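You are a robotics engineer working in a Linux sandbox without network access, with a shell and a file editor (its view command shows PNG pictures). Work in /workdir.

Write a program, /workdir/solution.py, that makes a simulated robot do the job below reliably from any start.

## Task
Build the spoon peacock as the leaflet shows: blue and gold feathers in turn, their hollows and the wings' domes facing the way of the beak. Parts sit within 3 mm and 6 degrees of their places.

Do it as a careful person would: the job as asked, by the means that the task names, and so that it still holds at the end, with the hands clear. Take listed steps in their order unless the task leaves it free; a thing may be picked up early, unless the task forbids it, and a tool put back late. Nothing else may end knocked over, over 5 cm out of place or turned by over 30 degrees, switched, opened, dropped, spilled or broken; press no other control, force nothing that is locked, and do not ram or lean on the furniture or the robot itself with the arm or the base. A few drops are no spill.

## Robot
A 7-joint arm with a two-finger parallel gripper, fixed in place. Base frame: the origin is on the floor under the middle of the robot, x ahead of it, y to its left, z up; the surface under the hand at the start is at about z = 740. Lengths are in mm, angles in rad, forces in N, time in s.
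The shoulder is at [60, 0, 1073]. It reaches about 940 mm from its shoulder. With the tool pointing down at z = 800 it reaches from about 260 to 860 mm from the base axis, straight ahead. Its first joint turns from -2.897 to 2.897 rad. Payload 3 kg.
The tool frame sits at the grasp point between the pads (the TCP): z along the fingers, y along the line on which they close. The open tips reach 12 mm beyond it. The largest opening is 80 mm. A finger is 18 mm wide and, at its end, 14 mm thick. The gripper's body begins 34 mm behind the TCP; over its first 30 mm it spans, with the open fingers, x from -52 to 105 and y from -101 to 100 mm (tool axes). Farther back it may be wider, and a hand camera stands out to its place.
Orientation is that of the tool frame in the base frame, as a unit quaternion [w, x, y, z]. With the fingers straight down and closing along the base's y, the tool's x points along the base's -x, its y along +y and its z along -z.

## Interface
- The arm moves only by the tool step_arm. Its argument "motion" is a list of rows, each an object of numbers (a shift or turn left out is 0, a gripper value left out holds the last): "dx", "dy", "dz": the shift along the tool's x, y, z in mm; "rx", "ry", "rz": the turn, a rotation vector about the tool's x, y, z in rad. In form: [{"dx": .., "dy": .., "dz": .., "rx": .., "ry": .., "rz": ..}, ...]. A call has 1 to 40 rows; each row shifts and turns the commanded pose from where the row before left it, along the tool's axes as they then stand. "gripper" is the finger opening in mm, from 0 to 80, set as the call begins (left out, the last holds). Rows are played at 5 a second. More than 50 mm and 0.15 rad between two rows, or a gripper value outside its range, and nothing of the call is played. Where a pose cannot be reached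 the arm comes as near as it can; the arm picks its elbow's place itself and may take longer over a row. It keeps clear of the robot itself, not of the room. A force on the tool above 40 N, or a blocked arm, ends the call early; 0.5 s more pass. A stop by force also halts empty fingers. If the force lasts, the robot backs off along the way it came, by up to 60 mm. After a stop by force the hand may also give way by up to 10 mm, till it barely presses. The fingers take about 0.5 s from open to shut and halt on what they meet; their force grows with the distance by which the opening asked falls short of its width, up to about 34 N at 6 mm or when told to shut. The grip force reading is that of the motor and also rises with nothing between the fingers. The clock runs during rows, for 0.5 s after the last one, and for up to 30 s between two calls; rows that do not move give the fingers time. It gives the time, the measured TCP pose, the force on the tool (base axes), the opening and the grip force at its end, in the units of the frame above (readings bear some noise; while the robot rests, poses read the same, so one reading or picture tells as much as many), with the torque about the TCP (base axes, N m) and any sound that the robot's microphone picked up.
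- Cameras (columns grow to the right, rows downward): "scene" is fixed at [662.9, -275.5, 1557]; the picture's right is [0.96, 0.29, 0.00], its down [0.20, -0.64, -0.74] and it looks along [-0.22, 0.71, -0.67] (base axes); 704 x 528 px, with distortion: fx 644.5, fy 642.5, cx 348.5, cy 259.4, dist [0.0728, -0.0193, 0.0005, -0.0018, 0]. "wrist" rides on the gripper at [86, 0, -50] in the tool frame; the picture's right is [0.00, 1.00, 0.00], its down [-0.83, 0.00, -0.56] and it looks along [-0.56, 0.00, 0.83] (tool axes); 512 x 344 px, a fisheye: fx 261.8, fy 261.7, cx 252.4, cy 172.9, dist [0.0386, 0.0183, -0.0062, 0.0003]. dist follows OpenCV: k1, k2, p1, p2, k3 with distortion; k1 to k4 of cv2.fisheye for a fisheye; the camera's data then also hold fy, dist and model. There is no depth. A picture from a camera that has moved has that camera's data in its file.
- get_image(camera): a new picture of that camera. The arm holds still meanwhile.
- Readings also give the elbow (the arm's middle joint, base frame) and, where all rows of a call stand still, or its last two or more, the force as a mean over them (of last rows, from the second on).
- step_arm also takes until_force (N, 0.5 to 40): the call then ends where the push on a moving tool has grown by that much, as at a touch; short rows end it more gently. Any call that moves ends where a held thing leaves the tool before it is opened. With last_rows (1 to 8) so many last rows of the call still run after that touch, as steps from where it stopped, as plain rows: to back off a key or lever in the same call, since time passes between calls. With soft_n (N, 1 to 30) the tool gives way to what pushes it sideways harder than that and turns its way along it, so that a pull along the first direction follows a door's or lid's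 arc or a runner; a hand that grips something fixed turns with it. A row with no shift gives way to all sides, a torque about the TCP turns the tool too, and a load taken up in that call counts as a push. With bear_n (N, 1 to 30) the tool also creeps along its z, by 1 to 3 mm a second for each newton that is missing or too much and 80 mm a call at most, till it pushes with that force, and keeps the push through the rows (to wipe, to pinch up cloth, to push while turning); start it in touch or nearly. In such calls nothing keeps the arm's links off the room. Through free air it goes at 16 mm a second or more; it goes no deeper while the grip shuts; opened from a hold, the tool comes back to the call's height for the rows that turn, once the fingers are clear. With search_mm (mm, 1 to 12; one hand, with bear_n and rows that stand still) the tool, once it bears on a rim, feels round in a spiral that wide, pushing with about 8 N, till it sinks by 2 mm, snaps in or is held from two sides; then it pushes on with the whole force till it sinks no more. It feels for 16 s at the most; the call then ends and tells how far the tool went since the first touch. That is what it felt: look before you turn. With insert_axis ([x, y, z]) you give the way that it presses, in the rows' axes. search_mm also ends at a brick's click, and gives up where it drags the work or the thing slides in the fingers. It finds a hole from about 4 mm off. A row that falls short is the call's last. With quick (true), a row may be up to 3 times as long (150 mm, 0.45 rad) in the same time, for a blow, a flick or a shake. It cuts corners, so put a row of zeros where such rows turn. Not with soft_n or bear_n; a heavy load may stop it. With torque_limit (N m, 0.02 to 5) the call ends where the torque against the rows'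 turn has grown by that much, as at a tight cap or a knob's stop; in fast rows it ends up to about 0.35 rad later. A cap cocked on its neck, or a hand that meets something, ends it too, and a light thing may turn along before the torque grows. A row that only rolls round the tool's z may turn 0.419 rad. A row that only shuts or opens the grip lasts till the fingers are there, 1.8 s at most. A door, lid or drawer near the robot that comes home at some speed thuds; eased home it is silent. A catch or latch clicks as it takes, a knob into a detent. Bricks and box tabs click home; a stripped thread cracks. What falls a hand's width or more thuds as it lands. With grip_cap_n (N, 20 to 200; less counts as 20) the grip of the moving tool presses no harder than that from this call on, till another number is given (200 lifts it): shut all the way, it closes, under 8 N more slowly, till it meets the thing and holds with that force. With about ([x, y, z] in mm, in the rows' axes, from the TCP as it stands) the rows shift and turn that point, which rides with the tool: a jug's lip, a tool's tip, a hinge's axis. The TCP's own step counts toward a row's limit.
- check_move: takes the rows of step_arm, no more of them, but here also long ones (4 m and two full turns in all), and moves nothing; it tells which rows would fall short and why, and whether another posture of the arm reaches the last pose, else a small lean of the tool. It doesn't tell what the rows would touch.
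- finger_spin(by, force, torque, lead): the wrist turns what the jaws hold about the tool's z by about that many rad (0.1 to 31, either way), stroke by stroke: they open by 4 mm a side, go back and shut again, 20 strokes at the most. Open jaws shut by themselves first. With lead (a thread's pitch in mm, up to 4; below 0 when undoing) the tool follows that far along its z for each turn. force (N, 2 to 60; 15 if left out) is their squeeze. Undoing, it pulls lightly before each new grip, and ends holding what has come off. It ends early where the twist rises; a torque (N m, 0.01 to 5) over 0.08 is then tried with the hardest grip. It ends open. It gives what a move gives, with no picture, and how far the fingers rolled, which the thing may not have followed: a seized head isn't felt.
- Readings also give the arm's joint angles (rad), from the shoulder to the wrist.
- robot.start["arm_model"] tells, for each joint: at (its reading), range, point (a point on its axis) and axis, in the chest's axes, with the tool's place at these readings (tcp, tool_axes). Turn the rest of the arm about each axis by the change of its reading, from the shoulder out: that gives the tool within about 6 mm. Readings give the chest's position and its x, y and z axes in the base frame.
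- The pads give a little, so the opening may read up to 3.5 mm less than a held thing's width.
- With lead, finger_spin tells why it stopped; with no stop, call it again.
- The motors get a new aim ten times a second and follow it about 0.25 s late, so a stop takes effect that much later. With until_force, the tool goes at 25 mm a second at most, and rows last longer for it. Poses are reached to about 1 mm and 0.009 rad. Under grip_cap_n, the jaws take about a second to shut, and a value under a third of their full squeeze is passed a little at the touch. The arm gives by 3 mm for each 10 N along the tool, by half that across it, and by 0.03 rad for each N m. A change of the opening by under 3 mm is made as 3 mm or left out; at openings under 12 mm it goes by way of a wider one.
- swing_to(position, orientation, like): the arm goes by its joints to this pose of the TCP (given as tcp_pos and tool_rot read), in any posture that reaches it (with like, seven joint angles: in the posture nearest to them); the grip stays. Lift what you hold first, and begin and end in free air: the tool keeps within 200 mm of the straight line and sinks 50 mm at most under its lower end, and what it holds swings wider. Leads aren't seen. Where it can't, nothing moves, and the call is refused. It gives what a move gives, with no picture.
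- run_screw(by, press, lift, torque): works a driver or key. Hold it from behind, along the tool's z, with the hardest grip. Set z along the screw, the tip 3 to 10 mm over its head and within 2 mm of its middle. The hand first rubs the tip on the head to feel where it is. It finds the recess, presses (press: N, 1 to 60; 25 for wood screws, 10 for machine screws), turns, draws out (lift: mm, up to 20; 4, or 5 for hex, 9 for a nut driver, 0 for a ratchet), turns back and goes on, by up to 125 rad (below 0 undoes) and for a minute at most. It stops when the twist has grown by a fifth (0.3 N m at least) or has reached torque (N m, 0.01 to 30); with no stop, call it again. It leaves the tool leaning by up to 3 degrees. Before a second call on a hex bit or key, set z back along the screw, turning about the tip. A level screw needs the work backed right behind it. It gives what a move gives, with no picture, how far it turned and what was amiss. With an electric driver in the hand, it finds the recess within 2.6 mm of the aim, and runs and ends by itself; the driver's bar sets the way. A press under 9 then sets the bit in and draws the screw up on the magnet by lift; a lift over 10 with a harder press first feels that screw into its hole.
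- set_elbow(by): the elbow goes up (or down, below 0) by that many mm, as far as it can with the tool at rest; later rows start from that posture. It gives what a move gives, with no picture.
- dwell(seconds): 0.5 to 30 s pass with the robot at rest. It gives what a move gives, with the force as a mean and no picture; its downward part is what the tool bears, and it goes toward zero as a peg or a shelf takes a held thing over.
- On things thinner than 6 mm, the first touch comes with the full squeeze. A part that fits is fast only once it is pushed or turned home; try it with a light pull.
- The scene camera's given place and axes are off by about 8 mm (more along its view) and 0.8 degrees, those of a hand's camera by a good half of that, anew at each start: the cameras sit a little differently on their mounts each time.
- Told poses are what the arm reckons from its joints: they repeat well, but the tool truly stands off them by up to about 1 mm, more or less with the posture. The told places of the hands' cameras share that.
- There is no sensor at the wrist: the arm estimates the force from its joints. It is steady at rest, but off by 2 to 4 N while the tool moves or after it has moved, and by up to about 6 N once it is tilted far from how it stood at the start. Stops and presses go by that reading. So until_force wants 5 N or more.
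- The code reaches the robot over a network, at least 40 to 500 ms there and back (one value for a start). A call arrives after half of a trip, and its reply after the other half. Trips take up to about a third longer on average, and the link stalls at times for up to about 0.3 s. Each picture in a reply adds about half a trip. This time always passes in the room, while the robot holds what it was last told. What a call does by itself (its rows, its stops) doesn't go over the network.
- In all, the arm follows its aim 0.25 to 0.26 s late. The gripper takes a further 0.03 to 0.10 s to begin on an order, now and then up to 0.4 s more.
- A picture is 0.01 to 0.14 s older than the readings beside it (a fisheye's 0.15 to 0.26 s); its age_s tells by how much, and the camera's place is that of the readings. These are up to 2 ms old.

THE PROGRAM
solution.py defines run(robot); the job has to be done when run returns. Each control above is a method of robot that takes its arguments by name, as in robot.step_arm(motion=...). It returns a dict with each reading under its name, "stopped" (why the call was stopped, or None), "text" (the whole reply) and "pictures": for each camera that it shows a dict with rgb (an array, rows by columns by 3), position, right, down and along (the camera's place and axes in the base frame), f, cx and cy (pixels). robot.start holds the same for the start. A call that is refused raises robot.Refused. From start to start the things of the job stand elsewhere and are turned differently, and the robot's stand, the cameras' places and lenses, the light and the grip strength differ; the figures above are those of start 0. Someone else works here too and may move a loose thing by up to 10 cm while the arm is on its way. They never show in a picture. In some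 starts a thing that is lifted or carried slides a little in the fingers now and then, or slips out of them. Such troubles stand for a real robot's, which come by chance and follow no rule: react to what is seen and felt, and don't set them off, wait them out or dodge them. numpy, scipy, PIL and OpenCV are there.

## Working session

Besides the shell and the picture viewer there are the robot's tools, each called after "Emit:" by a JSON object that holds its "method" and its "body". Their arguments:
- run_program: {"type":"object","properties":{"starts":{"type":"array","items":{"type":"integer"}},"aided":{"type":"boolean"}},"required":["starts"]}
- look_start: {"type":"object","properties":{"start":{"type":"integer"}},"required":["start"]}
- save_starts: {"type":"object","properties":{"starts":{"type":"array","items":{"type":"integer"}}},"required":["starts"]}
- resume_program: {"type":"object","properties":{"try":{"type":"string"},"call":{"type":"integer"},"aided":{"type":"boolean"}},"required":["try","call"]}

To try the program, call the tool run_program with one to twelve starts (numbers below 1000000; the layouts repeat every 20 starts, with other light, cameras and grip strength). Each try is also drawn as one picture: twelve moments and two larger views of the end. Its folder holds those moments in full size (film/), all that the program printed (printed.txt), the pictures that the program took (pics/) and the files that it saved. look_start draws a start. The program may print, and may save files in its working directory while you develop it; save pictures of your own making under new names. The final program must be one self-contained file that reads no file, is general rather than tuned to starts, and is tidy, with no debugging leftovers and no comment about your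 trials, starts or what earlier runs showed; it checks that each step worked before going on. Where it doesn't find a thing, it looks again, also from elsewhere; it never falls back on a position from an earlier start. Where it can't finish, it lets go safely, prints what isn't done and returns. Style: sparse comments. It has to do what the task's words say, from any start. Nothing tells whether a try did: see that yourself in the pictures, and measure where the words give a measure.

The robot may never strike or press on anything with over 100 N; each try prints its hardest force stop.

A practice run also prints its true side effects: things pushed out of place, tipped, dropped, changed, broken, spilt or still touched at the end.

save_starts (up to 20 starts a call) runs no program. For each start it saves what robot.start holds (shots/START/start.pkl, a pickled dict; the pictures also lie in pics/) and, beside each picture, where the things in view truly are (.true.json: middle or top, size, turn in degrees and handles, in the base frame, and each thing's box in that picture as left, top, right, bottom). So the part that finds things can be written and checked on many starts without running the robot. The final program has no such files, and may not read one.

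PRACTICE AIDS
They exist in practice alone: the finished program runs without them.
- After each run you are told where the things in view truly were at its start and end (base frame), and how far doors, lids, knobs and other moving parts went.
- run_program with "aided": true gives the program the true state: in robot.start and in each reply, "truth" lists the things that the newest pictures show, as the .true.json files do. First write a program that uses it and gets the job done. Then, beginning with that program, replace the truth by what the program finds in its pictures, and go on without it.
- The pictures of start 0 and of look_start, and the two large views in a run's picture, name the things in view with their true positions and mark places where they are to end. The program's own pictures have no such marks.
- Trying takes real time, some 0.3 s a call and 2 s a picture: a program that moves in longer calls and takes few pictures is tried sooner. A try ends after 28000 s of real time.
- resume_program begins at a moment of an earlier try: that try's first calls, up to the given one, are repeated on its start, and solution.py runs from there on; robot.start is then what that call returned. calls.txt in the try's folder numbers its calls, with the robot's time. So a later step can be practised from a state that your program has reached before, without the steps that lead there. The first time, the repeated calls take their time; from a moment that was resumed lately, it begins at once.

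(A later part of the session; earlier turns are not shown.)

```bash
cd /workdir; cat src/e_survey.py
```

```text
# ---------------------------------------------------------------- finding things on the table

def level(reach, angle, sag=0.0):
    """Slack of a thing that stands on the table."""
    return (reach, reach, sag, sag / 5, sag / 5, angle), EYE


class Finder:
    """Lays pictures onto a level plane and matches templates there."""

    def __init__(self, eye, centre):
        self.eye, self.centre = eye, np.array(centre[:2])

    def plane(self, pictures, height, cell, feature):
        """A feature of the log colours over the plane, as the mean of the pictures that show each place."""
        steps = np.arange(-720, 721, cell)
        x, y = np.meshgrid(self.centre[0] + steps, self.centre[1] + steps)
        grid = np.dstack([x, y, np.full(x.shape, self.eye.room.table + height)])
        middle = np.linalg.norm(grid[..., :2] - self.centre, axis=2) < 300
        total, weight = np.zeros(x.shape), np.zeros(x.shape)
        for picture in pictures:
            points = apply(inv(picture.tool @ self.eye.mount), grid)
            pixels = picture.project(points)
            colours = np.log(sample(cv2.GaussianBlur(picture.rgb, (0, 0), cell / 4), pixels) + 8)
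            free = sample(self.eye.cover(picture, self.eye.room.things), pixels, cv2.INTER_NEAREST) == 0
            free &= picture.inside(pixels)
            if (free & middle).any():
                share = free / (points ** 2).sum(2) ** 2
                total += share * feature(colours, colours[free & middle])
                weight += share
        return grid, (total / np.maximum(weight, 1e-20)).astype(np.float32)

    @staticmethod
    def match(grid, feature, templates, count, allowed=True):
        """The best places for the templates: merit, place and which template."""
        best, which = np.full(feature.shape, -np.inf), np.zeros(feature.shape, int)
        for index, template in enumerate(templates):
            answer = cv2.filter2D(feature, -1, template.astype(np.float32))
            which[answer > best], best = index, np.maximum(best, answer)
        best = np.where(allowed, best, -np.inf)
        for _ in range(count):
            at = np.unravel_index(best.argmax(), best.shape)
            yield best[at], grid[at], which[at]
            best[np.linalg.norm(grid - grid[at], axis=2) < 50] = -np.inf

    def boards(self, pictures, thing, centre, reach):
        """Likely poses of a wooden board within reach of the centre, by its warm colour."""
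        def warmth(colours, usual):
            return np.clip((colours @ (1, 0, -1) - np.quantile(usual @ (1, 0, -1), 0.3)) / 0.3 - 0.6, 0, 1)

        width, depth, height = thing.shape.corners[:8].max(0)
        x, y = np.abs(np.meshgrid(*[np.arange(-190, 191, 5)] * 2))
        inside = (x < width) & (y < depth)
        ring = (x < width + 30) & (y < depth + 30) & ~inside
        template, middle = inside / inside.sum() - 0.6 * ring / ring.sum(), (len(inside) - 1) / 2
        turned = (cv2.warpAffine(template, cv2.getRotationMatrix2D((middle, middle), -yaw, 1), template.shape)
                  for yaw in range(0, 180, 3))
        grid, feature = self.plane(pictures, height, 5, warmth)
        found = self.match(grid, feature, turned, 2, np.linalg.norm(grid[..., :2] - centre, axis=2) < reach)
        return [(merit, shift(*place[:2], self.eye.room.table) @ rz(3 * index + angle))
                for merit, place, index in found for angle in range(0, 360, 90 if width - depth < 10 else 180)]

    def sheet(self, pictures):
        """The likeliest pose of the leaflet: white on its face, and not white beside it."""
        x, y = np.reshape(np.meshgrid((-245, -195, -100, 0, 100, 195, 245), (-25, 12, 70, 150, 280)), (2, -1))
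        probes = np.c_[x, np.where(y > 0, y / 2, y), np.maximum(y, 0) * 0.866]
        signs = np.where((abs(x) < 210) & (y > 0), 1, -1)
        maps = []
        for picture in pictures:
            light = cv2.morphologyEx(cv2.blur(picture.rgb.min(2), (3, 3)), cv2.MORPH_CLOSE, np.ones((9, 9)))
            white = np.clip(4 * np.log((light + 1) / (1.6 * np.quantile(light, 0.4) + 1)), -1, 1).astype(np.float32)
            maps.append(cv2.GaussianBlur(white * (self.eye.cover(picture, self.eye.room.things) == 0), (0, 0), 2))
        random, elite = np.random.default_rng(0), np.array([[*1.3 * self.centre, bearing(self.centre) - 90]])
        for count, spread in ((12000, 200), (3000, 50), (1500, 20), (1000, 8), (1000, 3)):
            tries = elite[random.integers(len(elite), size=count)] + random.normal(size=(count, 3)) * (spread, spread, spread / 8)
            turns = Rotation.from_euler("z", tries[:, 2:], degrees=True).as_matrix()
            points = probes @ turns.transpose(0, 2, 1) + (tries * (1, 1, 0) + (0, 0, self.eye.room.table))[:, None]
            merit = sum(sample(white, p.project(apply(inv(p.tool @ self.eye.mount), points))) @ signs
                        for p, white in zip(pictures, maps))
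            elite = tries[np.argsort(-merit)[:count // 100]]
        return [(1, shift(x, y, self.eye.room.table) @ rz(yaw)) for x, y, yaw in elite[:3]]

    @staticmethod
    def odd(colours, window):
        return colours - cv2.medianBlur((colours * 45).astype(np.uint8), window) / 45

    def specks(self, pictures):
        """Places of small golden spots on the table."""
        def gold(colours, _):
            return np.clip(self.odd(colours, 17) @ (0.7, 0.3, -1), 0, 0.5)

        radius = np.hypot(*np.mgrid[-12:13, -12:13])
        template = (radius < 2.5) / (radius < 2.5).sum() - 3 * (radius > 5) / (radius > 5).sum()
        found = list(self.match(*self.plane(pictures, 4, 2.5, gold), [template], 4))
        return [place for merit, place, _ in found if merit > 0.4 * found[0][0]]

    def oddness(self, picture, grid, cell):
        """For the table and each board: its height, and maps of where it shows and how odd it looks there."""
        points, window = apply(inv(picture.tool @ self.eye.mount), grid), 2 * int(55 / cell) + 1
        pixels = picture.project(points)
        colours = np.log(sample(cv2.GaussianBlur(picture.rgb, (0, 0), cell / 4), pixels) + 8)
        shown = picture.inside(pixels)
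        shown[shown] = ~self.eye.hidden(picture, apply(inv(picture.tool @ self.eye.mount), grid[shown] + (0, 0, 1.5)))
        for ground in np.unique(grid[..., 2]):
            free = cv2.erode((shown & (grid[..., 2] == ground)).astype(np.float32), np.ones((5, 5)))
            blurred = [cv2.blur(layer, (window, window)) for layer in (colours * free[..., None], free + 1e-6)]
            odd = self.odd(np.where(free[..., None], colours, blurred[0] / blurred[1][..., None]), window)
            odd = np.hypot(odd.mean(2) / 0.35, (odd[..., 0] - odd[..., 2]) / 0.25).clip(0, 1) ** 2
            yield ground, (np.dstack([free, free * odd]) * 1e5 / (points ** 2).sum(2, keepdims=True)).astype(np.float32)

    def strays(self, pictures, thing, rests, spot, reach, cell):
        """Likely poses of a small thing that lies within reach of the spot, in one of its resting poses."""
        steps = np.arange(-reach - 90, reach + 90, cell)
        grid = np.dstack(np.meshgrid(spot[0] + steps, spot[1] + steps, [0.0]))
        grid[..., 2] = self.eye.room.ground(grid)
        maps = [((p.tool @ self.eye.mount)[:3, 3], *layer) for p in pictures for layer in self.oddness(p, grid, cell)]
        near = (np.abs(grid - spot)[..., :2].max(2) < reach) & (np.hypot(grid[..., 0], grid[..., 1]) > 230)
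        found, likely = [], np.clip(1.2 - self.eye.room.outside(grid) / 350, 0.1, 1) if reach > 100 else 1
        for rest in rests:
            poses, templates = zip(*(self.template(thing.shape, rz(yaw) @ rest, cell) for yaw in range(0, 360, 6)))
            for level in np.unique(grid[near, 2]):
                plane = grid * (1, 1, 0) + (0, 0, level + np.ptp(apply(rest, thing.shape.corners)[:, 2]) / 2)
                total = sum(sample(layer, (eye - grid[0, 0] + (plane - eye) * (eye[2] - ground) / (eye[2] - plane[0, 0, 2]))[..., :2] / cell)
                            for eye, ground, layer in maps)
                allowed = near & (cv2.dilate(np.uint8(grid[..., 2] == level), np.ones((int(30 / cell),) * 2)) > 0)
                found += [(merit, shift(*place) @ poses[index]) for merit, place, index
                          in self.match(plane, likely * total[..., 1] / (total[..., 0] + 0.01), templates, reach // 25, allowed)]
        return sorted(found, key=lambda item: -item[0])

    @staticmethod
    def template(shape, pose, cell):
        """The pose about its middle, and how it looks from above: a core with a halo."""
        points, half = apply(pose, shape.points), int(85 / cell)
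        middle = (points.min(0) + points.max(0)) / 2
        mask = np.zeros((2 * half + 1,) * 2, np.uint8)
        for index in range(len(shape.faces)):
            corners = ((points - middle)[shape.owner == index, :2] / cell + half) * 8
            cv2.fillConvexPoly(mask, cv2.convexHull(corners.astype(np.int32)), 255, cv2.LINE_AA, 3)
        core = cv2.GaussianBlur(mask / 255, (0, 0), 0.7) ** 2
        halo = cv2.GaussianBlur(mask / 255, (0, 0), 9 / cell) * (cv2.dilate(mask, np.ones((5, 5))) == 0)
        return shift(*-middle) @ pose, core / core.sum() - halo / halo.sum()
```

```bash
cd /workdir; cat src/g_job.py
```

```text
# ---------------------------------------------------------------- the job

TABLE = 740.0


class Job:
    def __init__(self, robot):
        shapes = make_shapes()
        self.room = Room(TABLE)
        self.arm = Arm(robot, self.room)
        self.eye = Eye(robot, self.arm, self.room)
        self.block, self.rack, self.plinth, self.leaflet = (
            Thing(name, shapes[name]) for name in ("block", "rack", "plinth", "leaflet"))
        self.parts = make_parts(shapes, self.block, self.rack, self.plinth)
        self.body, self.neck = self.parts[-5], self.parts[-2]
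        self.stale, self.surveys, self.losses, self.site = True, 0, 0, None
        self.random = np.random.default_rng(0)
        camera = robot.start["pictures"]["scene"]
        ahead = camera["position"] + camera["along"] * (TABLE - camera["position"][2]) / camera["along"][2]
        self.finder = Finder(self.eye, 620 * unit(ahead[:2]))

    def group(self, thing):
        return [thing] + [p for p in self.parts if p is not thing and p.rides(thing)]

    def slack(self, thing, scale=1.0):
        if thing is self.leaflet:
            return np.multiply((8, 3, 1, 0.5, 0.2, 1.2), scale), EYE
        if thing.parent is self.arm:
            return np.multiply((0.6, 0.5, 0.6, 1.2, 0.6, 0.7), scale), inv(thing.local)
        if isinstance(thing, Part) and thing.place:
            return np.multiply((0.25, 0.25, 0.3) + (thing.play,) * 3, scale), thing.pivot
        if isinstance(thing, Part):
            pivot = shift(*apply(thing.pose, thing.shape.middle)) @ rz(bearing(thing.pose[:, 2]))
            return np.multiply((1.5, 1.5, 0.2, 1.5, 0.25, 1.5), scale), inv(thing.pose) @ pivot
        return level(2 * scale, scale, 0.3)

    # ------------------------------------------------------------ looking

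    def usable(self, poses, gap=25, spare=0.15):
        """Those of the poses that the arm reaches with room to spare."""
        arm = self.arm
        q, rooms = arm.chain.postures(np.array(poses))
        cloud, load = self.room.cloud(arm.carried()), arm.load()
        for pose, room, balls in zip(poses, rooms, arm.chain.balls(q)):
            off_base = np.hypot(*apply(pose, (114, 0, -80))[:2]) > 200
            if off_base and room > spare and self.room.clearance([pose], arm.opening, cloud, balls[None], load)[0] > gap:
                yield pose

    def view(self, point, distance, yaw, lean):
        """The tool's pose for a look at the point; at yaw 0 the camera is on the robot's side."""
        tool = hand((0, 0, 0), bearing(point) + 180 + yaw, lean)
        camera = tool @ self.eye.mount
        return shift(*(point - camera[:3, 3] - distance * camera[:3, 2])) @ tool

    def look_at(self, point, distance, angles):
        changes = sorted(itertools.product((0, 0.5), (0, 40, 80, 140), (0, 15, -15, 30, -28)),
                         key=lambda change: np.abs(change) @ (6, 1 / 45, 1 / 15))
        pictures = []
        for yaw, lean in angles:
            poses = [self.view(point, distance + more, yaw - yaw * less, lean + back) for less, more, back in changes]
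            with suppress(NoWay):
                self.arm.reach(itertools.islice(self.usable(poses), 0, 10, 3))
                pictures.append(self.eye.look())
        return pictures

    def sweep(self, rings):
        arm, pictures = self.arm, []
        arm.go(raised(arm.aim, max(0, TABLE + 400 - arm.aim[2, 3])))
        way = np.sign(bearing(self.finder.centre) - bearing(arm.aim[:2, 3])) or 1
        for reach, lean, angles in rings:
            for angle in angles:
                arm.travel(rz(bearing(self.finder.centre) + way * angle) @ hand((reach, 0, TABLE + 400), 180, lean))
                pictures.append(self.eye.look())
            way = -way
        return pictures

    def choose(self, pictures, thing, candidates, scale=3):
        """Takes the candidate pose whose edges show best."""
        results = []
        for merit, thing.pose in candidates:
            if merit > 0.7 * candidates[0][0]:
                self.eye.fit(pictures, {thing: self.slack(thing, scale)})
                results.append((merit + np.mean([self.eye.score(pictures, [t]) for t in self.group(thing)]), thing.pose))
        thing.pose = max(results, key=lambda result: result[0])[1]

    def survey(self):
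        """Finds the boards and the leaflet: anywhere at first, and later near where they were."""
        self.surveys += 1
        aside = (0, 8, -8)[self.surveys % 3 - 1]
        pictures = self.sweep(((520, -24, np.add((-45, -15, 15, 45), aside)), (700, -10, np.add((-32, 0, 32), aside))))
        boards = [self.block, self.rack, self.plinth]
        if self.eye.doubt:
            self.room.things.clear()
            for k, board in enumerate(boards):
                self.room.things += self.group(board)
                self.choose(pictures, board, self.finder.boards(pictures, board, self.finder.centre, 720))
                self.eye.fit(pictures, {b: self.slack(b, 3) for b in boards[:k + 1]}, False, 1.0, 5)
            self.room.things.append(self.leaflet)
            self.choose(pictures, self.leaflet, self.finder.sheet(pictures), 2)
            self.calibrate()
        else:
            for thing in boards + [self.leaflet]:
                self.recover(pictures, thing)
        self.room.stakes += [corner for b in boards for corner in apply(b.pose, b.shape.corners[:8])]
        self.room.stakes += list(apply(self.leaflet.pose, [(-210, 0, 0), (210, 0, 0)]))
        return pictures

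    def recover(self, pictures, thing):
        """Finds a board or the leaflet that may have been moved a little."""
        last, things = thing.pose, self.room.things
        self.room.things = [t for t in things if not t.rides(thing)]
        found = self.finder.sheet(pictures) if thing is self.leaflet else self.finder.boards(pictures, thing, last[:2, 3], 170)
        self.room.things = things
        poses = [pose for _, pose in found if np.linalg.norm((pose - last)[:2, 3]) < 170 and pose[:, 0] @ last[:, 0] > 0.5]
        self.choose(pictures, thing, [(1, pose) for pose in [last] + poses])
        if self.eye.score(pictures, [thing]) < 0.25:
            thing.pose = last
            raise Moved(f"the {thing.name} was not found")

    def calibrate(self):
        """Finds how the camera sits on the hand, from close looks at the block and the plinth."""
        pictures, slacks = [], {}
        for board in (self.block, self.plinth):
            pictures += self.look_at(apply(board.pose, (0, 0, 45)), 215, ((-60, 0), (0, -30), (80, 0), (0, 10)))
            slacks[board] = self.slack(board, 2)
        self.eye.fit(pictures, slacks, False, 1.0, 10)
        slacks.update({p: self.slack(p) for p in self.parts if p.parent is self.block})
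        if min(self.eye.fit(pictures, slacks, False, 1.0)[:2]) < 0.5:
            raise Moved("the boards are not where they seemed to be")
        self.eye.doubt = 0.0

    def refit(self, pictures, thing, scale=1.0, slacks=()):
        """Fits a thing, and what bears it, where it was last seen."""
        stack = thing.stack()
        for part in stack[1:]:
            part.local = part.rest
        scores = self.eye.fit(pictures, {**{t: self.slack(t, scale) for t in stack}, **dict(slacks)})
        if max(scores[0] - 0.05, self.eye.score(pictures, stack)) < (0.25 if isinstance(stack[0], Part) else 0.35):
            raise self.lose(stack[0], "is not where it was")
        return scores[len(stack) - 1]

    def lose(self, thing, why):
        """Has a part, or else all the boards, looked for again. Returns the trouble to raise."""
        if isinstance(thing, Part):
            self.room.things.remove(thing)
        return (Trouble if isinstance(thing, Part) else Moved)(f"the {thing.name} {why}")

    def study(self, thing):
        """Measures a standing thing and what it stands on, from two sides. Returns how well it showed."""
        middle = apply(thing.pose, (thing.shape.corners.min(0) + thing.shape.corners.max(0)) / 2)
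        pictures = self.look_at(middle, 185, ((-40, 0), (40, 10)))
        if thing.parent is None:
            return self.refit(pictures, thing, 1.5)
        places = [thing.place]
        if thing.fallen and thing.kind in ("feather", "wing"):
            edge_on = (bearing(thing.pose[:, 0]) - bearing(middle) + 90) % 180 - 90
            pictures += self.look_at(middle, 160, ((edge_on, 0), (edge_on - 180 * np.sign(edge_on), 0)))
            places.append(thing.place.turned(180))
        spread, pivot = self.slack(thing, 1.3)
        spread[2], results = 2, []
        for place, height in itertools.product(places, np.arange(0, thing.place.depth, 7)):
            thing.stand(place, shift(z=height))
            score = self.refit(pictures, thing, 1, {thing: (spread, pivot)})
            results.append((score - 0.06 * np.sign(height), place, thing.local))
        score, thing.place, thing.rest = max(results, key=lambda result: result[0])
        thing.local = thing.rest
        return score

    def find_standing(self, part, reach):
        """Looks whether the part stands in a place that is within reach of where it was last seen."""
        last = part.pose
        for place in [part.seat] + self.perches(part):
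            offset = part.offset(place)
            near = min(np.hypot(*offset[:2]), np.linalg.norm((last - place.pose)[:2, 3])) < reach
            if near and np.linalg.norm(offset[3:]) < 20 + reach:
                part.stand(place)
                self.room.things.append(part)
                if self.study(part) > 0.4:
                    return True
                self.room.things.remove(part)
                part.parent, part.local, part.place = None, last, None
        return False

    def find_lying(self, part, spot):
        """The best match for the part in close looks at a spot: its merit and pose."""
        spot = np.r_[spot[:2], self.room.ground(spot[None])]
        pictures = self.look_at(spot, 200, ((0, -30), (65, -5), (-65, -5)))
        last, rests = part.pose, RESTS[part.kind]
        found = self.finder.strays(pictures, part, rests, spot, 75, 1.5) if len(pictures) > 1 else []
        found = [(merit, pose) for merit, pose in found[:4 + 2 * len(rests)] if merit > 0.5 * found[0][0]]
        if found and part.kind == "body":  # It mirrors the table, so only its edges tell how it lies.
            merit, middle = found[0][0], apply(found[0][1], part.shape.middle)
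            found = [(merit, shift(*middle) @ rz(yaw) @ rest @ shift(*-part.shape.middle))
                     for rest in rests for yaw in range(0, 360, 20)]
        if found and np.linalg.norm(apply(last, part.shape.middle) - spot) < 50:
            found.append((found[0][0], last))
        rough, results = [], [(0.0, last)]
        for merit, pose in found:
            part.pose = self.room.settled(part.shape, pose, 12 if part.kind == "body" else 36)
            self.eye.search(pictures, part, (9, 9, 0, 0, 0, 8 if part.kind == "body" else 3), self.slack(part)[1])
            rough.append((self.eye.score(pictures, [part]) + merit / 2, merit, part.pose))
        for _, merit, part.pose in ranked(rough, [item[0] for item in rough], 8):
            self.eye.fit(pictures, {part: self.slack(part, 3)})
            part.pose = self.room.settled(part.shape, part.pose, 12)
            spread, pivot = self.slack(part)
            for propped in (0, 1, 3):
                score = self.eye.fit(pictures, {part: (spread + propped * np.array((0, 0, 1, 1.2, 1.2, 0)), pivot)})[0]
                points = apply(part.pose, part.shape.corners)
                gap = (points[:, 2] - self.room.ground(points)).min()
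                doubt = 0.02 * (propped + max(gap - 1, 0) + 2 * max(-gap - 1, 0)) + 0.3 * self.off_colour(pictures, part)
                results.append((score + merit / 2 - doubt, part.pose))
        return max(results, key=lambda result: result[0])

    def off_colour(self, pictures, part):
        point, channels = TINTS.get(part.name, (None, None))
        return point is not None and self.eye.tint(pictures, apply(part.pose, point), channels) < 0.45

    def spots(self, part, pictures):
        """Spots that are worth a closer look: around where the part was last seen, or anywhere in the pictures."""
        def marked(pictures, centre, reach, count):
            for _, pose in self.finder.strays(pictures, part, RESTS[part.kind][:3], centre, reach, 2.5):
                spot = apply(pose, part.shape.middle)
                if count and all(np.linalg.norm((spot - other)[:2]) > 50 for other in part.searched):
                    count -= 1
                    part.searched.append(spot)
                    yield spot

        last = apply(part.pose, part.shape.middle)
        if TABLE < last[2] < TABLE + 60:
            yield last
        if pictures:
            yield from self.finder.specks(pictures) if part is self.neck else []
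            yield from marked(pictures, np.r_[self.finder.centre, 0], 600, 6)
        else:
            last[2] = TABLE
            yield from marked(self.look_at(last, 330, ((0, -30), (65, -10), (-65, -10))), last, 280, 5)

    def find(self, part, pictures):
        if self.find_standing(part, 25):
            return
        last, results, sure = part.pose, [(0.0, EYE)], SURE.get(part.kind, 0.8)
        for spot in self.spots(part, pictures):
            merit, part.pose = self.find_lying(part, spot)
            results.append((merit, part.pose))
            if 0.6 * sure < merit < sure:
                results.append(self.find_lying(part, apply(part.pose, part.shape.middle)))
            part.pose = last
            if max(merit, results[-1][0]) > sure:
                break
        merit, pose = max(results, key=lambda result: result[0])
        if merit > sure - 0.08 - 0.03 * self.losses:
            part.pose, part.fallen = pose, True
            part.lie(self.room)
            self.room.things.append(part)
        elif not (pictures and self.find_standing(part, 160)):
            self.losses += 1
            raise Moved(f"the {part.name} was not found")

    def take_stock(self):
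        """Finds whatever is not known to be where it was."""
        pictures = self.survey() if self.stale else []
        for part in self.parts:
            if part not in self.room.things:
                self.find(part, pictures)
                self.losses, part.searched = 0, []
        self.stale = False
```

```bash
cd /workdir; cat src/h_plan.py
```

```text
    # ------------------------------------------------------------ planning

    def rate(self, thing, pose, lift, grips):
        """How well each grip suits the thing at this pose, from which it leaves by lift; 0 if not at all."""
        goals = np.array([[pose @ g.pose, pose @ g.pose @ shift(z=-45), shift(*lift) @ pose @ g.pose] for g in grips])
        cloud = self.room.cloud(self.group(thing))
        distances = np.linalg.norm((cloud - apply(pose, thing.shape.middle))[:, :2], axis=1)
        near, cloud, merits = cloud[distances < 270 + np.hypot(*lift[:2])], cloud[distances < 480], np.zeros(len(grips))
        gaps = [self.room.clearance(poses, g.opening, near).min() for poses, g in zip(goals, grips)]
        clear = np.flatnonzero(np.array(gaps) > 0.3)
        if len(clear):
            q, room = self.arm.chain.postures(goals[clear].reshape(-1, 4, 4))
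            balls = self.arm.chain.balls(q[::3])
            whole = np.ptp(q[:, 6].reshape(-1, 3), axis=1) < 1.5
            for k, spare, arm in zip(clear, room.reshape(-1, 3).min(1) * whole, balls):
                if spare > 0.08 and self.room.clearance(goals[k, :1], grips[k].opening, cloud, arm[None])[0] > 0.3:
                    merits[k] = min(spare / 0.5, 1) * (0.5 + min(gaps[k] / 16, 0.5)) / (1 + 0.5 * grips[k].cost)
        return merits

    def rate_at(self, part, place=None):
        """Ratings of the part's grips where it is, or at a place; to put it in, its tip has to be in sight."""
        pose = part.pose if place is None else place.pose @ shift(z=place.drop)
        sights = np.array([unit(apply(inv(grip.pose @ self.eye.mount), part.tip)) for grip in part.grips])
        steep = np.array([grip.pose[2, 2] < 0.1 for grip in part.grips])
        fit = steep & (np.abs(sights[:, 1]) < 0.54) | (place is None or not place.depth)
        place = place or part.place
        lift = (place.pose @ shift(z=place.depth + 26) - pose)[:3, 3] if place and place.depth else (0, 0, 25)
        merits = np.zeros(len(fit))
        if fit.any():
            merits[fit] = self.rate(part, pose, lift, list(itertools.compress(part.grips, fit)))
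        return merits

    def free_spots(self, skip, reach):
        """Points among the things on the table that have nothing within reach."""
        spots = np.mgrid[-400:401:20, -500:501:20].reshape(2, -1).T + self.plinth.pose[:2, 3]
        gaps = cKDTree(self.room.cloud(skip)[:, :2]).query(spots)[0]
        return spots[(self.room.outside(spots) < -20) & (gaps > reach)]

    def plan(self, part, failures=0):
        """The grip and the next place for a part: its seat, else a perch or a bed from which it gets there.

        After a slide or misses, other places are preferred. Returns None if no grip suits.
        """
        held = self.arm.held is part
        here = np.eye(len(part.grips))[-1] if held else self.rate_at(part)
        here *= self.random.uniform(0.4, 1, len(here)) ** min(failures, 3)
        onward = self.rate_at(part, part.seat)

        def option(merits, place):
            tried = held and place.key == part.goal.key
            doubtful = not part.trust and place is part.seat and part.kind not in ("fan", "body")
            shunned = held and (doubtful or tried and failures % 3 == 2)
            return here * merits * (0.001 if shunned else 1 + tried), place

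        options = [option(onward, part.seat)]
        for places in (self.perches, self.beds):
            if max(merits.max() for merits, _ in options) < 0.08 * here.max():
                stages = [(self.rate_at(part, place), place) for place in places(part)]
                stages = [(merits * (0.7 * np.sqrt((merits * onward).max()) + 0.01 * (place.pose[2, 2] > part.pose[2, 2] + 0.5)), place)
                          for merits, place in stages]
                onward = np.max([merits for merits, _ in stages] + [onward], axis=0)
                options += [option(*stage) for stage in stages]
        merits, place = max(options, key=lambda option: option[0].max())
        return (part.grips[merits.argmax()], place) if merits.any() else None

    def perches(self, part):
        """Free places in the holders where the part can stand; the fan can also be left half way down its post."""
        if not part.tang:
            halfway = [Place(self.plinth, part.seat.local, 28, 4, 21)] * (part.kind == "fan")
            return [part.home.turned(angle) for angle in range(0, 360, 45 if part.kind == "tube" else 180)] + halfway
        slots = [(self.block, 80, -70)] + [(p.home.owner, *p.home.local[:2, 3]) for p in self.parts if p.home and p.tang]
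        places = [Place(owner, shift(x, y, 4) @ rz(angle), 16, 1, 8 if part.kind == "wing" else 4)
                  for owner, x, y in slots for angle in (0, 180)]
        taken = [p.pose[:3, 3] for p in self.parts if p is not part]
        return [place for place in places if np.linalg.norm(taken - place.pose[:3, 3], axis=1).min() > 15]

    def beds(self, part):
        """Places on the boards and the table where the part could rest: as it does now, or more upright."""
        if part.place:
            return []
        spots = self.free_spots([part], 35)
        spots = spots[np.argsort(np.abs(np.linalg.norm(spots, axis=1) - 560))]
        chosen = [self.rack.pose[:2, 3], apply(self.block.pose, (0, -33, 0))[:2], apply(self.block.pose, (-15, 35, 0))[:2]]
        for spot in spots:
            if len(chosen) < 10 and np.linalg.norm(chosen - spot, axis=1).min() > 55:
                chosen.append(spot)
        up = -part.local[2, :3] if self.arm.held is part else part.pose[2, :3]
        nearest = max(RESTS[part.kind], key=lambda rest: rest[2, :3] @ up)
        rests = [nearest if nearest[2, :3] @ up > 0.55 else EYE]
        rests += [rest for rest in RESTS[part.kind][:3] if rest[2, 2] > rests[0][2, 2] + 0.3]
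        cloud, places = cKDTree(self.room.cloud([part])), []
        for rest, spot, angle in itertools.product(rests, chosen, np.arange(0, 360, 45) + bearing(self.block.pose[:, 0])):
            points = apply(rest, part.shape.skin)
            rest = shift(*-(points.min(0) + points.max(0))[:2] / 2, 3 - points[:, 2].min()) @ rest
            pose = shift(*spot, self.room.ground(np.array([[*spot, 0]]))[0]) @ rz(angle) @ rest
            points = apply(pose, part.shape.skin)
            if np.ptp(self.room.ground(points)) == 0 and cloud.query(points + (0, 0, 10))[0].min() > 10:
                places.append(Place(None, pose, 0))
        return places

    def ease(self, part):
        return np.sort(self.rate_at(part))[-3:].mean()

    def raking(self, part):
        """A pose in which the shut fingers bear on a lying part, and a move that draws it into the open."""
        start, grips = part.pose, []
        points = apply(start, part.shape.skin)
        for end in (0, -0.35, 0.35):
            near = apply(start, part.shape.middle + (0, 0, end * np.ptp(part.shape.corners[:, 2])))
            heights = points[:, 2] - 0.4 * np.linalg.norm(points - near, axis=1)
            spot = np.r_[points[heights > heights.max() - 2.5, :2].mean(0), points[heights.argmax(), 2]]
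            grips += [Grip(inv(start) @ hand(spot, yaw, lean) @ shift(9.5 * np.sign(lean), 0, -12), 0, 0, abs(lean) / 40 + 6 * abs(end))
                      for yaw in np.arange(0, 360, 20) + self.random.uniform(0, 20) for lean in (0, -25, -45, 15)]
        grips = ranked(grips, self.rate(part, start, (0, 0, 8), grips), 16)
        cloud = self.room.cloud([part])
        cloud = cKDTree(cloud[cloud[:, 2] > points[:, 2].min() + 3])
        options, middle = [], points.mean(0)
        for distance, angle in itertools.product((35, 70, 120), np.arange(0, 360, 30) + self.random.uniform(0, 30)):
            move = rz(angle)[:3, 0] * distance
            if grips and self.room.outside(middle + move) < max(self.room.outside(middle) - 10, 0):
                merits = self.rate(part, start, move, grips) * self.rate(part, start, move / 2, grips)
                if merits.any():
                    gap = cloud.query(points + np.linspace(0.3, 1, 12)[:, None, None] * move)[0].min()
                    part.pose = self.room.settled(part.shape, shift(*move) @ start, 10)
                    part.lie(self.room)
                    merit = (self.ease(part) + distance / 4000) * np.clip(gap / 8, 0.1, 1) ** 2 * merits.max() ** 0.2
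                    options.append((merit, start @ grips[merits.argmax()].pose, move))
        part.pose = start
        part.lie(self.room)
        if not options:
            raise Trouble(f"the {part.name} lies out of the hand's reach")
        return max(options, key=lambda option: option[0])[1:]

    def foresee(self, part, margin=0):
        """Ratings of the part's grips where it waits and at its seat, once the parts before it are in.

        The first also hold if the plinth should creep nearer or aside by the margin.
        """
        earlier, start = self.parts[:self.parts.index(part)], self.plinth.pose
        states = [(thing, thing.parent, thing.local) for thing in earlier + [self.plinth]]
        for other in earlier:
            other.parent, other.local = other.seat.owner, other.seat.local
        here, there = self.rate_at(part), self.rate_at(part, part.seat)
        for angle in (-60, 60):
            if here.any() and there.any():
                self.plinth.pose = shift(*apply(rz(angle), margin * unit((part.pose - start)[:3, 3] * (1, 1, 0)))) @ start
                here = np.minimum(here, self.rate_at(part))
        for thing, parent, local in states:
            thing.parent, thing.local = parent, local
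        return here, there

    def suits(self, part, least, margin, ease):
        if not part.place and self.ease(part) < min(least, ease):
            return False
        here, there = self.foresee(part, margin)
        if part.place:
            return (here * there).max() > least or min(here.max(), there.max()) > 2 * least
        return there.max() > least

    def order_feathers(self):
        """Those nearest the plinth go first, and the seats that would overhang the rack are filled last."""
        toward = unit((self.rack.pose - self.plinth.pose)[:3, 3])
        for first, last in ((1, 4), (4, 8)):
            run = slice(first + sum(p.place is p.seat for p in self.parts[first:last]), last)
            self.parts[first:last] = sorted(self.parts[first:last], key=lambda p: (
                p.place is not p.seat, p.place is not None, np.linalg.norm((p.pose - self.plinth.pose)[:2, 3])))
            seats = sorted((p.seat for p in self.parts[run]),
                           key=lambda seat: 3 * abs(seat.local[0, 2]) + 0.5 * self.plinth.pose[:3, :3] @ seat.local[:3, 2] @ toward)
            for part, seat in zip(self.parts[run], seats):
                part.seat = seat

    def plinth_grips(self):
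        """By its pins or, once the body hides them, by the body; with what is on it out of the hand's way."""
        plinth, load = self.plinth, self.group(self.plinth)[1:]
        grips = make_grips("plinth")[4:] if self.body in load else make_grips("plinth")[:4]
        cloud = self.room.cloud([t for t in self.room.things if t not in load])
        grips = [g for g in grips if self.room.clearance(plinth.pose @ g.pose @ [EYE, shift(z=-45)], g.opening, cloud).min() > 1]
        return ranked(grips, self.rate(plinth, plinth.pose, (0, 0, 50), grips))

    def plinth_way(self, goal, grips):
        """A grip and poses that take the plinth to the goal, just above the table."""
        plinth, start = self.plinth, self.plinth.pose
        cloud = self.room.cloud(self.group(plinth))
        cloud = cloud[np.linalg.norm(cloud - start[:3, 3], axis=1) < 450]
        low, tree = cloud[cloud[:, 2] < TABLE + 45], cKDTree(cloud)
        top = np.vstack([apply(inv(start) @ t.pose, t.shape.skin[::4]) for t in self.group(plinth)[1:]] + [(0, 38, 68)])
        ends = shift(*(goal - start)[:3, 3]) @ start, shift(*(start - goal)[:3, 3]) @ goal
        for via in (goal,) + ends:
            way = [start] + line(start, via, 8, 4) + line(via, goal, 8, 4)
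            gaps = [min(np.linalg.norm(np.maximum(np.abs(apply(inv(pose), low)[:, :2]) - (70, 55), 0), axis=1).min(),
                        tree.query(apply(pose, top), distance_upper_bound=40)[0].min() - 8) for pose in way]
            if min(gaps) < min(6, gaps[0] - 0.3) or gaps[-1] < 10:
                continue
            for grip in grips:
                poses = np.array(way[::3] + [goal]) @ grip.pose
                poses = np.vstack([poses, poses[-1:] @ shift(z=-45)])
                q, room = self.arm.chain.postures(poses)
                if (room.min() > 0.15 and np.abs(np.diff(q[:, 6])).max() < 1
                        and self.room.clearance(poses, grip.opening, cloud).min() > 5):
                    return grip, way

    def plinth_plan(self):
        """A grip and a way to where the plinth faces the robot with room for the hand; None if it is there."""
        plinth, start, grips = self.plinth, self.plinth.pose, self.plinth_grips()
        options = [(0.0, start)] if unit(start[:2, 1]) @ unit(start[:2, 3]) > 0.8 else []
        for spot, angle in itertools.product([start[:2, 3], *self.free_spots(self.group(plinth), 66)], (-8, 8, -24, 24)):
            reach = np.linalg.norm(spot)
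            cost = np.linalg.norm(spot - start[:2, 3]) + abs(angle + 3) + 2 * max(0, abs(reach - 620) - 70)
            options += [(cost, shift(*spot, start[2, 3]) @ rz(bearing(spot) - 90 + angle))] * bool(grips)
        options = [goal for _, goal in sorted(options, key=lambda option: option[0])[:240]]
        checks, ways = [part for part in self.parts[::-1] if not self.seated(part)], {}
        plinth.pose = raised(start, -1000)
        eases = {part: 0.6 * self.ease(part) * (apply(part.pose, part.shape.corners)[:, 2].min() < TABLE + 24) for part in checks}
        plinth.pose = start
        levels = ((0.22, 25), (0.1, 15), (0.03, 6))[len(self.group(plinth)) > 1:]
        for demands, (k, goal) in itertools.product(levels, enumerate(options)):
            if k not in ways:
                ways[k] = None if goal is start else self.plinth_way(goal, grips)
            if ways[k] or goal is start:
                plinth.pose = goal
                self.order_feathers()
                hindrance = next((part for part in checks if not self.suits(part, *demands, eases[part])), None)
                plinth.pose = start
                if hindrance is None:
                    return ways[k]
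                checks.sort(key=lambda part: part is not hindrance)
        raise Trouble("there is no room for the peacock")

    def access(self, part):
        """How well a lying part can be gripped when its turn comes, by its best few grips."""
        return np.sort(self.foresee(part, 20)[0])[-4:].mean()

    def parking(self, part):
        """A grip, and beds where the part can still be reached when its turn comes."""
        start, here, beds = part.pose, self.rate_at(part), self.beds(part)
        merits = np.array([here * self.rate_at(part, bed) for bed in beds])
        if not merits.any():
            raise Trouble(f"there is no place to lay the {part.name} aside")
        for row, bed in zip(merits, beds):
            if row.any():
                part.pose = raised(bed.pose, -3)
                row *= self.access(part) ** 2 + 0.02 * self.rate_at(part).mean()
                part.pose = start
        best = merits.max(0).argmax()
        return part.grips[best], ranked(beds, merits[:, best])
```

```bash
cd /workdir; cat src/i_handle.py
```

```text
    # ------------------------------------------------------------ handling

    def righted(self, thing, grip):
        """The pose that the jaws give a part with play: it keeps only its turn about their line."""
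        if not isinstance(thing, Part) or not thing.place:
            return thing.pose
        offset, closing = thing.offset(thing.place), grip.pose[:3, 1]
        offset[3:] = closing * (closing @ offset[3:])
        return thing.place.pose @ thing.pivot @ twist(offset) @ inv(thing.pivot)

    def take(self, thing, grip):
        """Looks from above, looks again from close, and closes the fingers on the thing."""
        arm = self.arm

        def before(distance):
            return self.righted(thing, grip) @ grip.pose @ shift(z=-distance)

        top = max(apply(t.pose, t.shape.corners)[:, 2].max() for t in self.group(thing.stack()[0]))
        if abs(arm.opening - grip.opening) > 2.5:
            arm.grip(grip.opening)
        above = [raised(before(30), max(15, top + 35 - before(30)[2, 3])), raised(before(30), 15)]
        grip.cost += 3  # Should this fail, another grip is preferred.
        arm.reach([*self.usable(above, 8, 0.05), before(45)])
        pictures = [self.eye.look()]
        self.refit(pictures, thing)
        if arm.go(before(30), step=15, until_force=10):
            pictures.append(self.eye.look())
            self.refit(pictures, thing)
            if arm.creep([raised(before(distance), 2 * grip.low) for distance in (10, 0)], tolerance=0.7):
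                if grip.low:
                    arm.go(raised(arm.aim, -9), step=1, until_force=8)
                    arm.go(arm.pose)
                thing.pose = self.righted(thing, grip)
                if arm.seize(thing, grip.width):
                    thing.local = twist(untwist(thing.local @ grip.pose) * (1, 0, 1, 0, 1, 0)) @ inv(grip.pose)
                    return
                arm.grip(grip.opening)
        arm.go(arm.aim @ shift(z=-40), step=15)
        raise self.lose(thing, "did not get between the fingers")

    def pick(self, part, grip):
        """Takes the part and draws it out of its place; lets go again if the holder does not stay behind."""
        arm, place = self.arm, part.place
        self.take(part, grip)
        start, part.place, part.unsure, part.trust = arm.aim, None, place is None, 0.05
        part.grips.append(Grip(inv(part.local), grip.width, grip.opening))
        part.down = -arm.pose[2, :3]
        way = place.pose[:3, 2] if place else EYE[2, :3]
        lift = place.depth if place else 0
        arm.play([shift(*way * height) @ start for height in [*np.arange(4, lift + 8, 4), lift + 15] + [lift + 26] * 2])
        try:
            if place:
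                self.refit([self.eye.look()], place.owner)
        except Moved:
            arm.go(start, step=4, until_force=10)
            self.let_go(part, place)
            raise

    def let_go(self, part, place):
        self.arm.go(self.arm.pose)
        self.arm.release(part.grips[-1].opening, place.owner)
        if place.depth:
            part.stand(part.seat if place.key == part.seat.key else place)
        else:
            part.pose = self.room.settled(part.shape, part.pose, 10)
            part.lie(self.room)
        self.arm.go(self.arm.aim @ shift(z=-45), step=15)

    def lay(self, part, beds):
        goals = [bed.pose @ inv(part.local) for bed in beds]
        index = self.arm.reach([raised(goal, 25) for goal in goals])
        self.arm.go(raised(goals[index], -3.5), step=5, until_force=8)
        self.let_go(part, beds[index])
        self.room.things.remove(part)

    def rake(self, part):
        arm = self.arm
        pose, move = self.raking(part)
        arm.grip(0)
        arm.travel(pose @ shift(z=-30))
        arm.go(raised(pose, 7), step=10, until_force=10)
        arm.go(raised(pose, -7), step=1.5, until_force=8)
        arm.go(raised(arm.pose, -2.5))
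        start = arm.aim
        arm.go(shift(*move) @ start, step=5, until_force=14)
        part.pose = shift(*(arm.pose - start)[:2, 3]) @ part.pose
        self.room.things.remove(part)
        arm.go(raised(arm.pose, 6), raised(arm.pose, 6) @ shift(z=-30), step=10)

    def fit_held(self, picture, part, swing):
        """Fits the part in the fingers, also as if it had slid downward. Returns how far its tip is from where it was."""
        start, results = part.local, []
        down = unit((part.down - self.arm.pose[2, :3]) * (1, 0, 1))
        for slide in (0, 2, 6, 10, 14, 18):
            part.local = shift(*down * slide) @ start
            spread = (0.7, 0.9, 2.5, 2, 1.5 * swing, 0.9) if slide else (0.4, 0.5, 0.4, 1.2, swing, 0.7)
            pivot = inv(part.local) @ ry(np.degrees(np.arctan2(down[0], down[2])))
            score = self.eye.fit([picture], {part: (spread, pivot)})[0]
            results.append((score - part.trust * np.sign(slide), part.local))
        part.local = max(results, key=lambda result: result[0])[1]
        return np.linalg.norm(apply(part.local, part.tip) - apply(start, part.tip))

    def inspect(self, part):
        """Measures how the part sits in the fingers, with the white leaflet behind it where that is in reach."""
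        arm, sheet = self.arm, self.leaflet.pose
        tip = apply(part.local, part.tip)
        options = []
        for x, height, lean, distance in itertools.product((-130, -60, 0, 60, 130), (70, 130), range(0, 61, 15), (60, 110, 170)):
            tool = sheet @ hand((0, 0, 0), -90, lean)
            sight = tool[:3, :3] @ unit(tip - self.eye.mount[:3, 3])
            spot = apply(sheet, (x, height / np.tan(np.radians(60)), height))
            tool = shift(*(spot - distance * sight - apply(tool, tip))) @ tool
            if sight[2] < -0.15:
                hang = 250 * (1 - (tool @ part.local)[2, 2])
                options.append((distance + hang + abs(x) / 3 + np.linalg.norm((tool - arm.pose)[:3, 3]) / 4, tool))
        poses = [tool for _, tool in sorted(options, key=lambda option: option[0])]
        steps = [shift(*sheet[:3, :3] @ step) for step in ((0, 0, 0), (13, 0, 17), (-13, 0, 32))]
        pose = next((pose for pose in self.usable(poses, 26) if len(list(self.usable(steps @ pose, 15))) == 3), None)
        if pose is not None:
            arm.travel(pose)
        pictures = [self.eye.look()]
        for step in steps[1:] * (pose is not None):
            arm.go(step @ pose)
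            pictures.append(self.eye.look())
        # The print moves from picture to picture and the part does not, so the brightest of them wipes the print out.
        blank = Picture({**pictures[0].lens, "rgb": np.max([p.rgb for p in pictures], axis=0)}, arm.pose, arm.opening)
        if self.fit_held(blank, part, 1.3) > 3:
            self.eye.fit([blank], {part: self.slack(part)})
        if part.tang:
            shape, part.shape = part.shape, part.tang
            self.eye.fit([blank], {part: ((0, 0, 0, 0.3, 1.5, 0), inv(part.local))})
            part.shape = shape
        part.grips[-1].pose, arm.width, part.unsure = inv(part.local), arm.opening, False

    def insert(self, part, place, failures):
        """Brings the part over its place by eye and pushes it in.

        The camera is poor at telling how far off the tip is. The height at which a miss is stopped tells that.
        """
        arm, measured = self.arm, part.local
        sight = unit(apply(measured, part.tip) - self.eye.mount[:3, 3])
        steepness = -sight @ measured[:3, 2]

        def over(height):
            return place.pose @ shift(z=height) @ inv(part.local)

        arm.travel(over(place.depth + 28))
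        pictures = [self.eye.look()]
        self.refit(pictures, place.owner)
        slid = abs(arm.opening - arm.width) > 0.35 or not failures and self.fit_held(pictures[0], part, 0.6) > 4
        part.local, part.unsure = measured, True
        if slid:
            part.trust = 0
            raise Trouble(f"the {part.name} seems to have slid in the fingers")
        if arm.go(over(place.depth + 11), step=5 if part.trust else 2, until_force=10):
            self.refit(pictures + [self.eye.look()], place.owner)
            part.local = shift(*measured[:3, :2] @ ASIDE[part.misses[place.key] % len(ASIDE)]) @ measured
            if arm.creep([over(place.depth + gap) for gap in (5.5, 1.5)], apply(part.local, part.tip)):
                self.push(part, place)
        error = part.offset(place)[2] - place.depth
        if error < max(place.drop + 2.5 - place.depth, -5.5):
            return self.let_go(part, place)
        if part.tang and place is part.seat:
            error = max(error, 0)
        part.local = shift(*error * (sight / steepness if steepness > 0.5 else -measured[:3, 2])) @ measured
        part.trust = 0.12
        part.misses[place.key] += 1
        self.withdraw(part, place)
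        raise Trouble(f"the {part.name} did not go in")

    def push(self, part, place):
        """Pushes the held part in by stages, and watches whether the place gives way."""
        arm, height = self.arm, part.offset(place)[2]
        for stage in range(3):
            entering = height > place.depth - 2.5
            goal = place.depth - 5.5 - place.push / 2 if entering else place.drop - place.push
            arm.go(shift(*place.pose[:3, 2] * (goal - height)) @ arm.aim, step=1.2 if entering else 3,
                   until_force=8 + 2 * place.push)
            try:
                self.refit([self.eye.look()], place.owner, 1.5)
            except Moved:
                self.withdraw(part, place)
                raise
            height = part.offset(place)[2]
            if not place.drop + 1.5 < height < place.depth - 2.5:
                break

    def withdraw(self, part, place):
        rise = max(10, place.depth + 26 - part.offset(place)[2])
        self.arm.go(shift(*place.pose[:3, 2] * rise) @ self.arm.aim, step=6)

    def press(self, part):
        """Takes a part that stands too high in its seat and pushes it home."""
        grip = part.grips[(self.rate_at(part) * self.rate_at(part, part.seat)).argmax()]
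        self.take(part, grip)
        part.grips.append(grip)
        self.push(part, Place(part.seat.owner, part.seat.local, part.seat.depth + 20, part.seat.push + 1))
        self.let_go(part, part.seat)

    def set_plinth(self):
        """Brings the plinth to where the hand has room for all that is left to do. Returns whether it had to."""
        arm, plinth = self.arm, self.plinth
        self.site = plinth.pose
        plan = self.plinth_plan()
        if plan is None:
            self.study(plinth)
            return False
        grip, way = plan
        self.site = way[-1]
        lift = 0 if self.body.rides(plinth) else 7
        self.take(plinth, grip)
        poses = [raised(pose, lift) @ grip.pose for pose in way]
        arm.go(poses[0], step=3)
        there = arm.play(poses[::2 if lift else 1] + poses[-1:] * 2)
        arm.go(raised(arm.aim, -lift), step=2)
        arm.release(grip.opening, None)
        plinth.pose = shift(*plinth.pose[:2, 3], way[0][2, 3]) @ rz(bearing(plinth.pose[:, 0]))
        arm.go(arm.aim @ shift(z=-50))
        self.study(plinth)
        if not there:
            raise Trouble("the plinth did not get to its place")
        return True

    # ------------------------------------------------------------ the steps

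    def park(self, part):
        """Lays a loose part aside if the tail would grow over it."""
        if self.access(part) < 0.3:
            grip, beds = self.parking(part)
            self.pick(part, grip)
            self.lay(part, beds)

    def make_room(self, part, failures):
        """Moves the plinth out of the hand's way or, where that does not help, draws a lying part into the open."""
        if failures % 2 == 0 and self.set_plinth():
            if not part.place:
                self.room.things.remove(part)
        elif part.place:
            raise Trouble(f"no grip suits the {part.name}")
        else:
            self.rake(part)

    def seated(self, part):
        return part in self.room.things and part.place is part.seat and part.offset(part.seat)[2] < 2

    def advance(self, part, failures):
        """Takes the part one place further."""
        if part.place is part.seat:
            self.press(part)
        else:
            if self.arm.held is not part:
                plan = self.plan(part, failures)
                if plan is None or not part.place and failures % 4 == 3:
                    return self.make_room(part, failures)
                part.goal, failures = plan[1], 0
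                self.pick(part, plan[0])
            unsure = part.unsure and part.goal.depth
            if unsure:
                self.inspect(part)
            if unsure or failures:
                part.goal = (self.plan(part, failures) or (None, part.goal))[1]
            if not part.goal.depth:
                return self.lay(part, [part.goal])
            self.insert(part, part.goal, failures)
        if self.study(part) < 0.3:
            raise self.lose(part, "is not where it was put")

    def look_over(self):
        """Looks whether all that can come loose is still in its seat."""
        pictures = self.look_at(apply(self.plinth.pose, (0, 0, 130)), 260, ((-45, 15), (0, 30), (45, 15)))
        self.refit(pictures, self.plinth)
        for part in self.parts:
            if part.kind not in ("fan", "tube") and self.refit(pictures, part) < 0.3 and self.study(part) < 0.3:
                raise self.lose(part, "has left its seat")

    def unload(self):
        """Sets down what the hand holds."""
        arm, part = self.arm, self.arm.held
        beds = self.beds(part) if isinstance(part, Part) else []
        with suppress(NoWay):
            return self.lay(part, ranked(beds, [self.rate_at(part, bed)[-1] for bed in beds]))
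        arm.go(raised(arm.aim, TABLE - 3 - apply(part.pose, part.shape.corners)[:, 2].min()), step=5, until_force=8)
        arm.release(min(arm.opening + 14, 80), None)
        self.room.things.remove(part)
        arm.go(arm.aim @ shift(z=-45), step=15)

    def attempt(self, step, *arguments, ready=False):
        """Runs a step, unless ready only once everything has been found; returns whether it worked."""
        try:
            if not ready:
                self.take_stock()
            step(*arguments)
            return True
        except (Trouble, ValueError) as trouble:
            print(trouble)
            self.stale |= isinstance(trouble, Moved)
            return False

    def build(self):
        if not any(self.attempt(self.set_plinth) for _ in range(6)):
            return
        for _ in range(3):
            self.attempt(self.park, self.neck)
            if self.arm.held:
                self.attempt(self.unload, ready=True)
        tries, failures = Counter(), 0
        while max(tries.values(), default=0) < 30 and self.losses < 5:
            part, held = next((p for p in self.parts if not self.seated(p)), None), self.arm.held
            tries[part] += 1
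            if held not in (None, part):
                self.attempt(self.unload, ready=True)
            elif self.stale:
                self.attempt(self.take_stock)
            elif part and not held and np.linalg.norm((self.plinth.pose - self.site)[:2] * (100, 100, 0, 1)) > 30:
                self.attempt(self.set_plinth)
            elif part:
                worked = self.attempt(self.advance, part, failures)
                failures = 0 if worked else 1 if self.arm.held is not held else failures + 1
            elif self.attempt(self.look_over):
                return

    def finish(self):
        """Empties the hand, draws it back and tells what is not done."""
        for _ in range(3):
            if self.arm.held:
                self.attempt(self.unload, ready=True)
        self.attempt(self.arm.travel, rz(bearing(self.finder.centre)) @ hand((430, 0, TABLE + 380), 180), ready=True)
        missing = [part.name for part in self.parts if not self.seated(part)]
        print("Not in place: " + ", ".join(missing) if missing else "The peacock is built.")


def run(robot):
    job = Job(robot)
    try:
        job.build()
    except robot.Refused as refusal:
        print("a call was refused:", refusal)
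    finally:
        job.finish()
```

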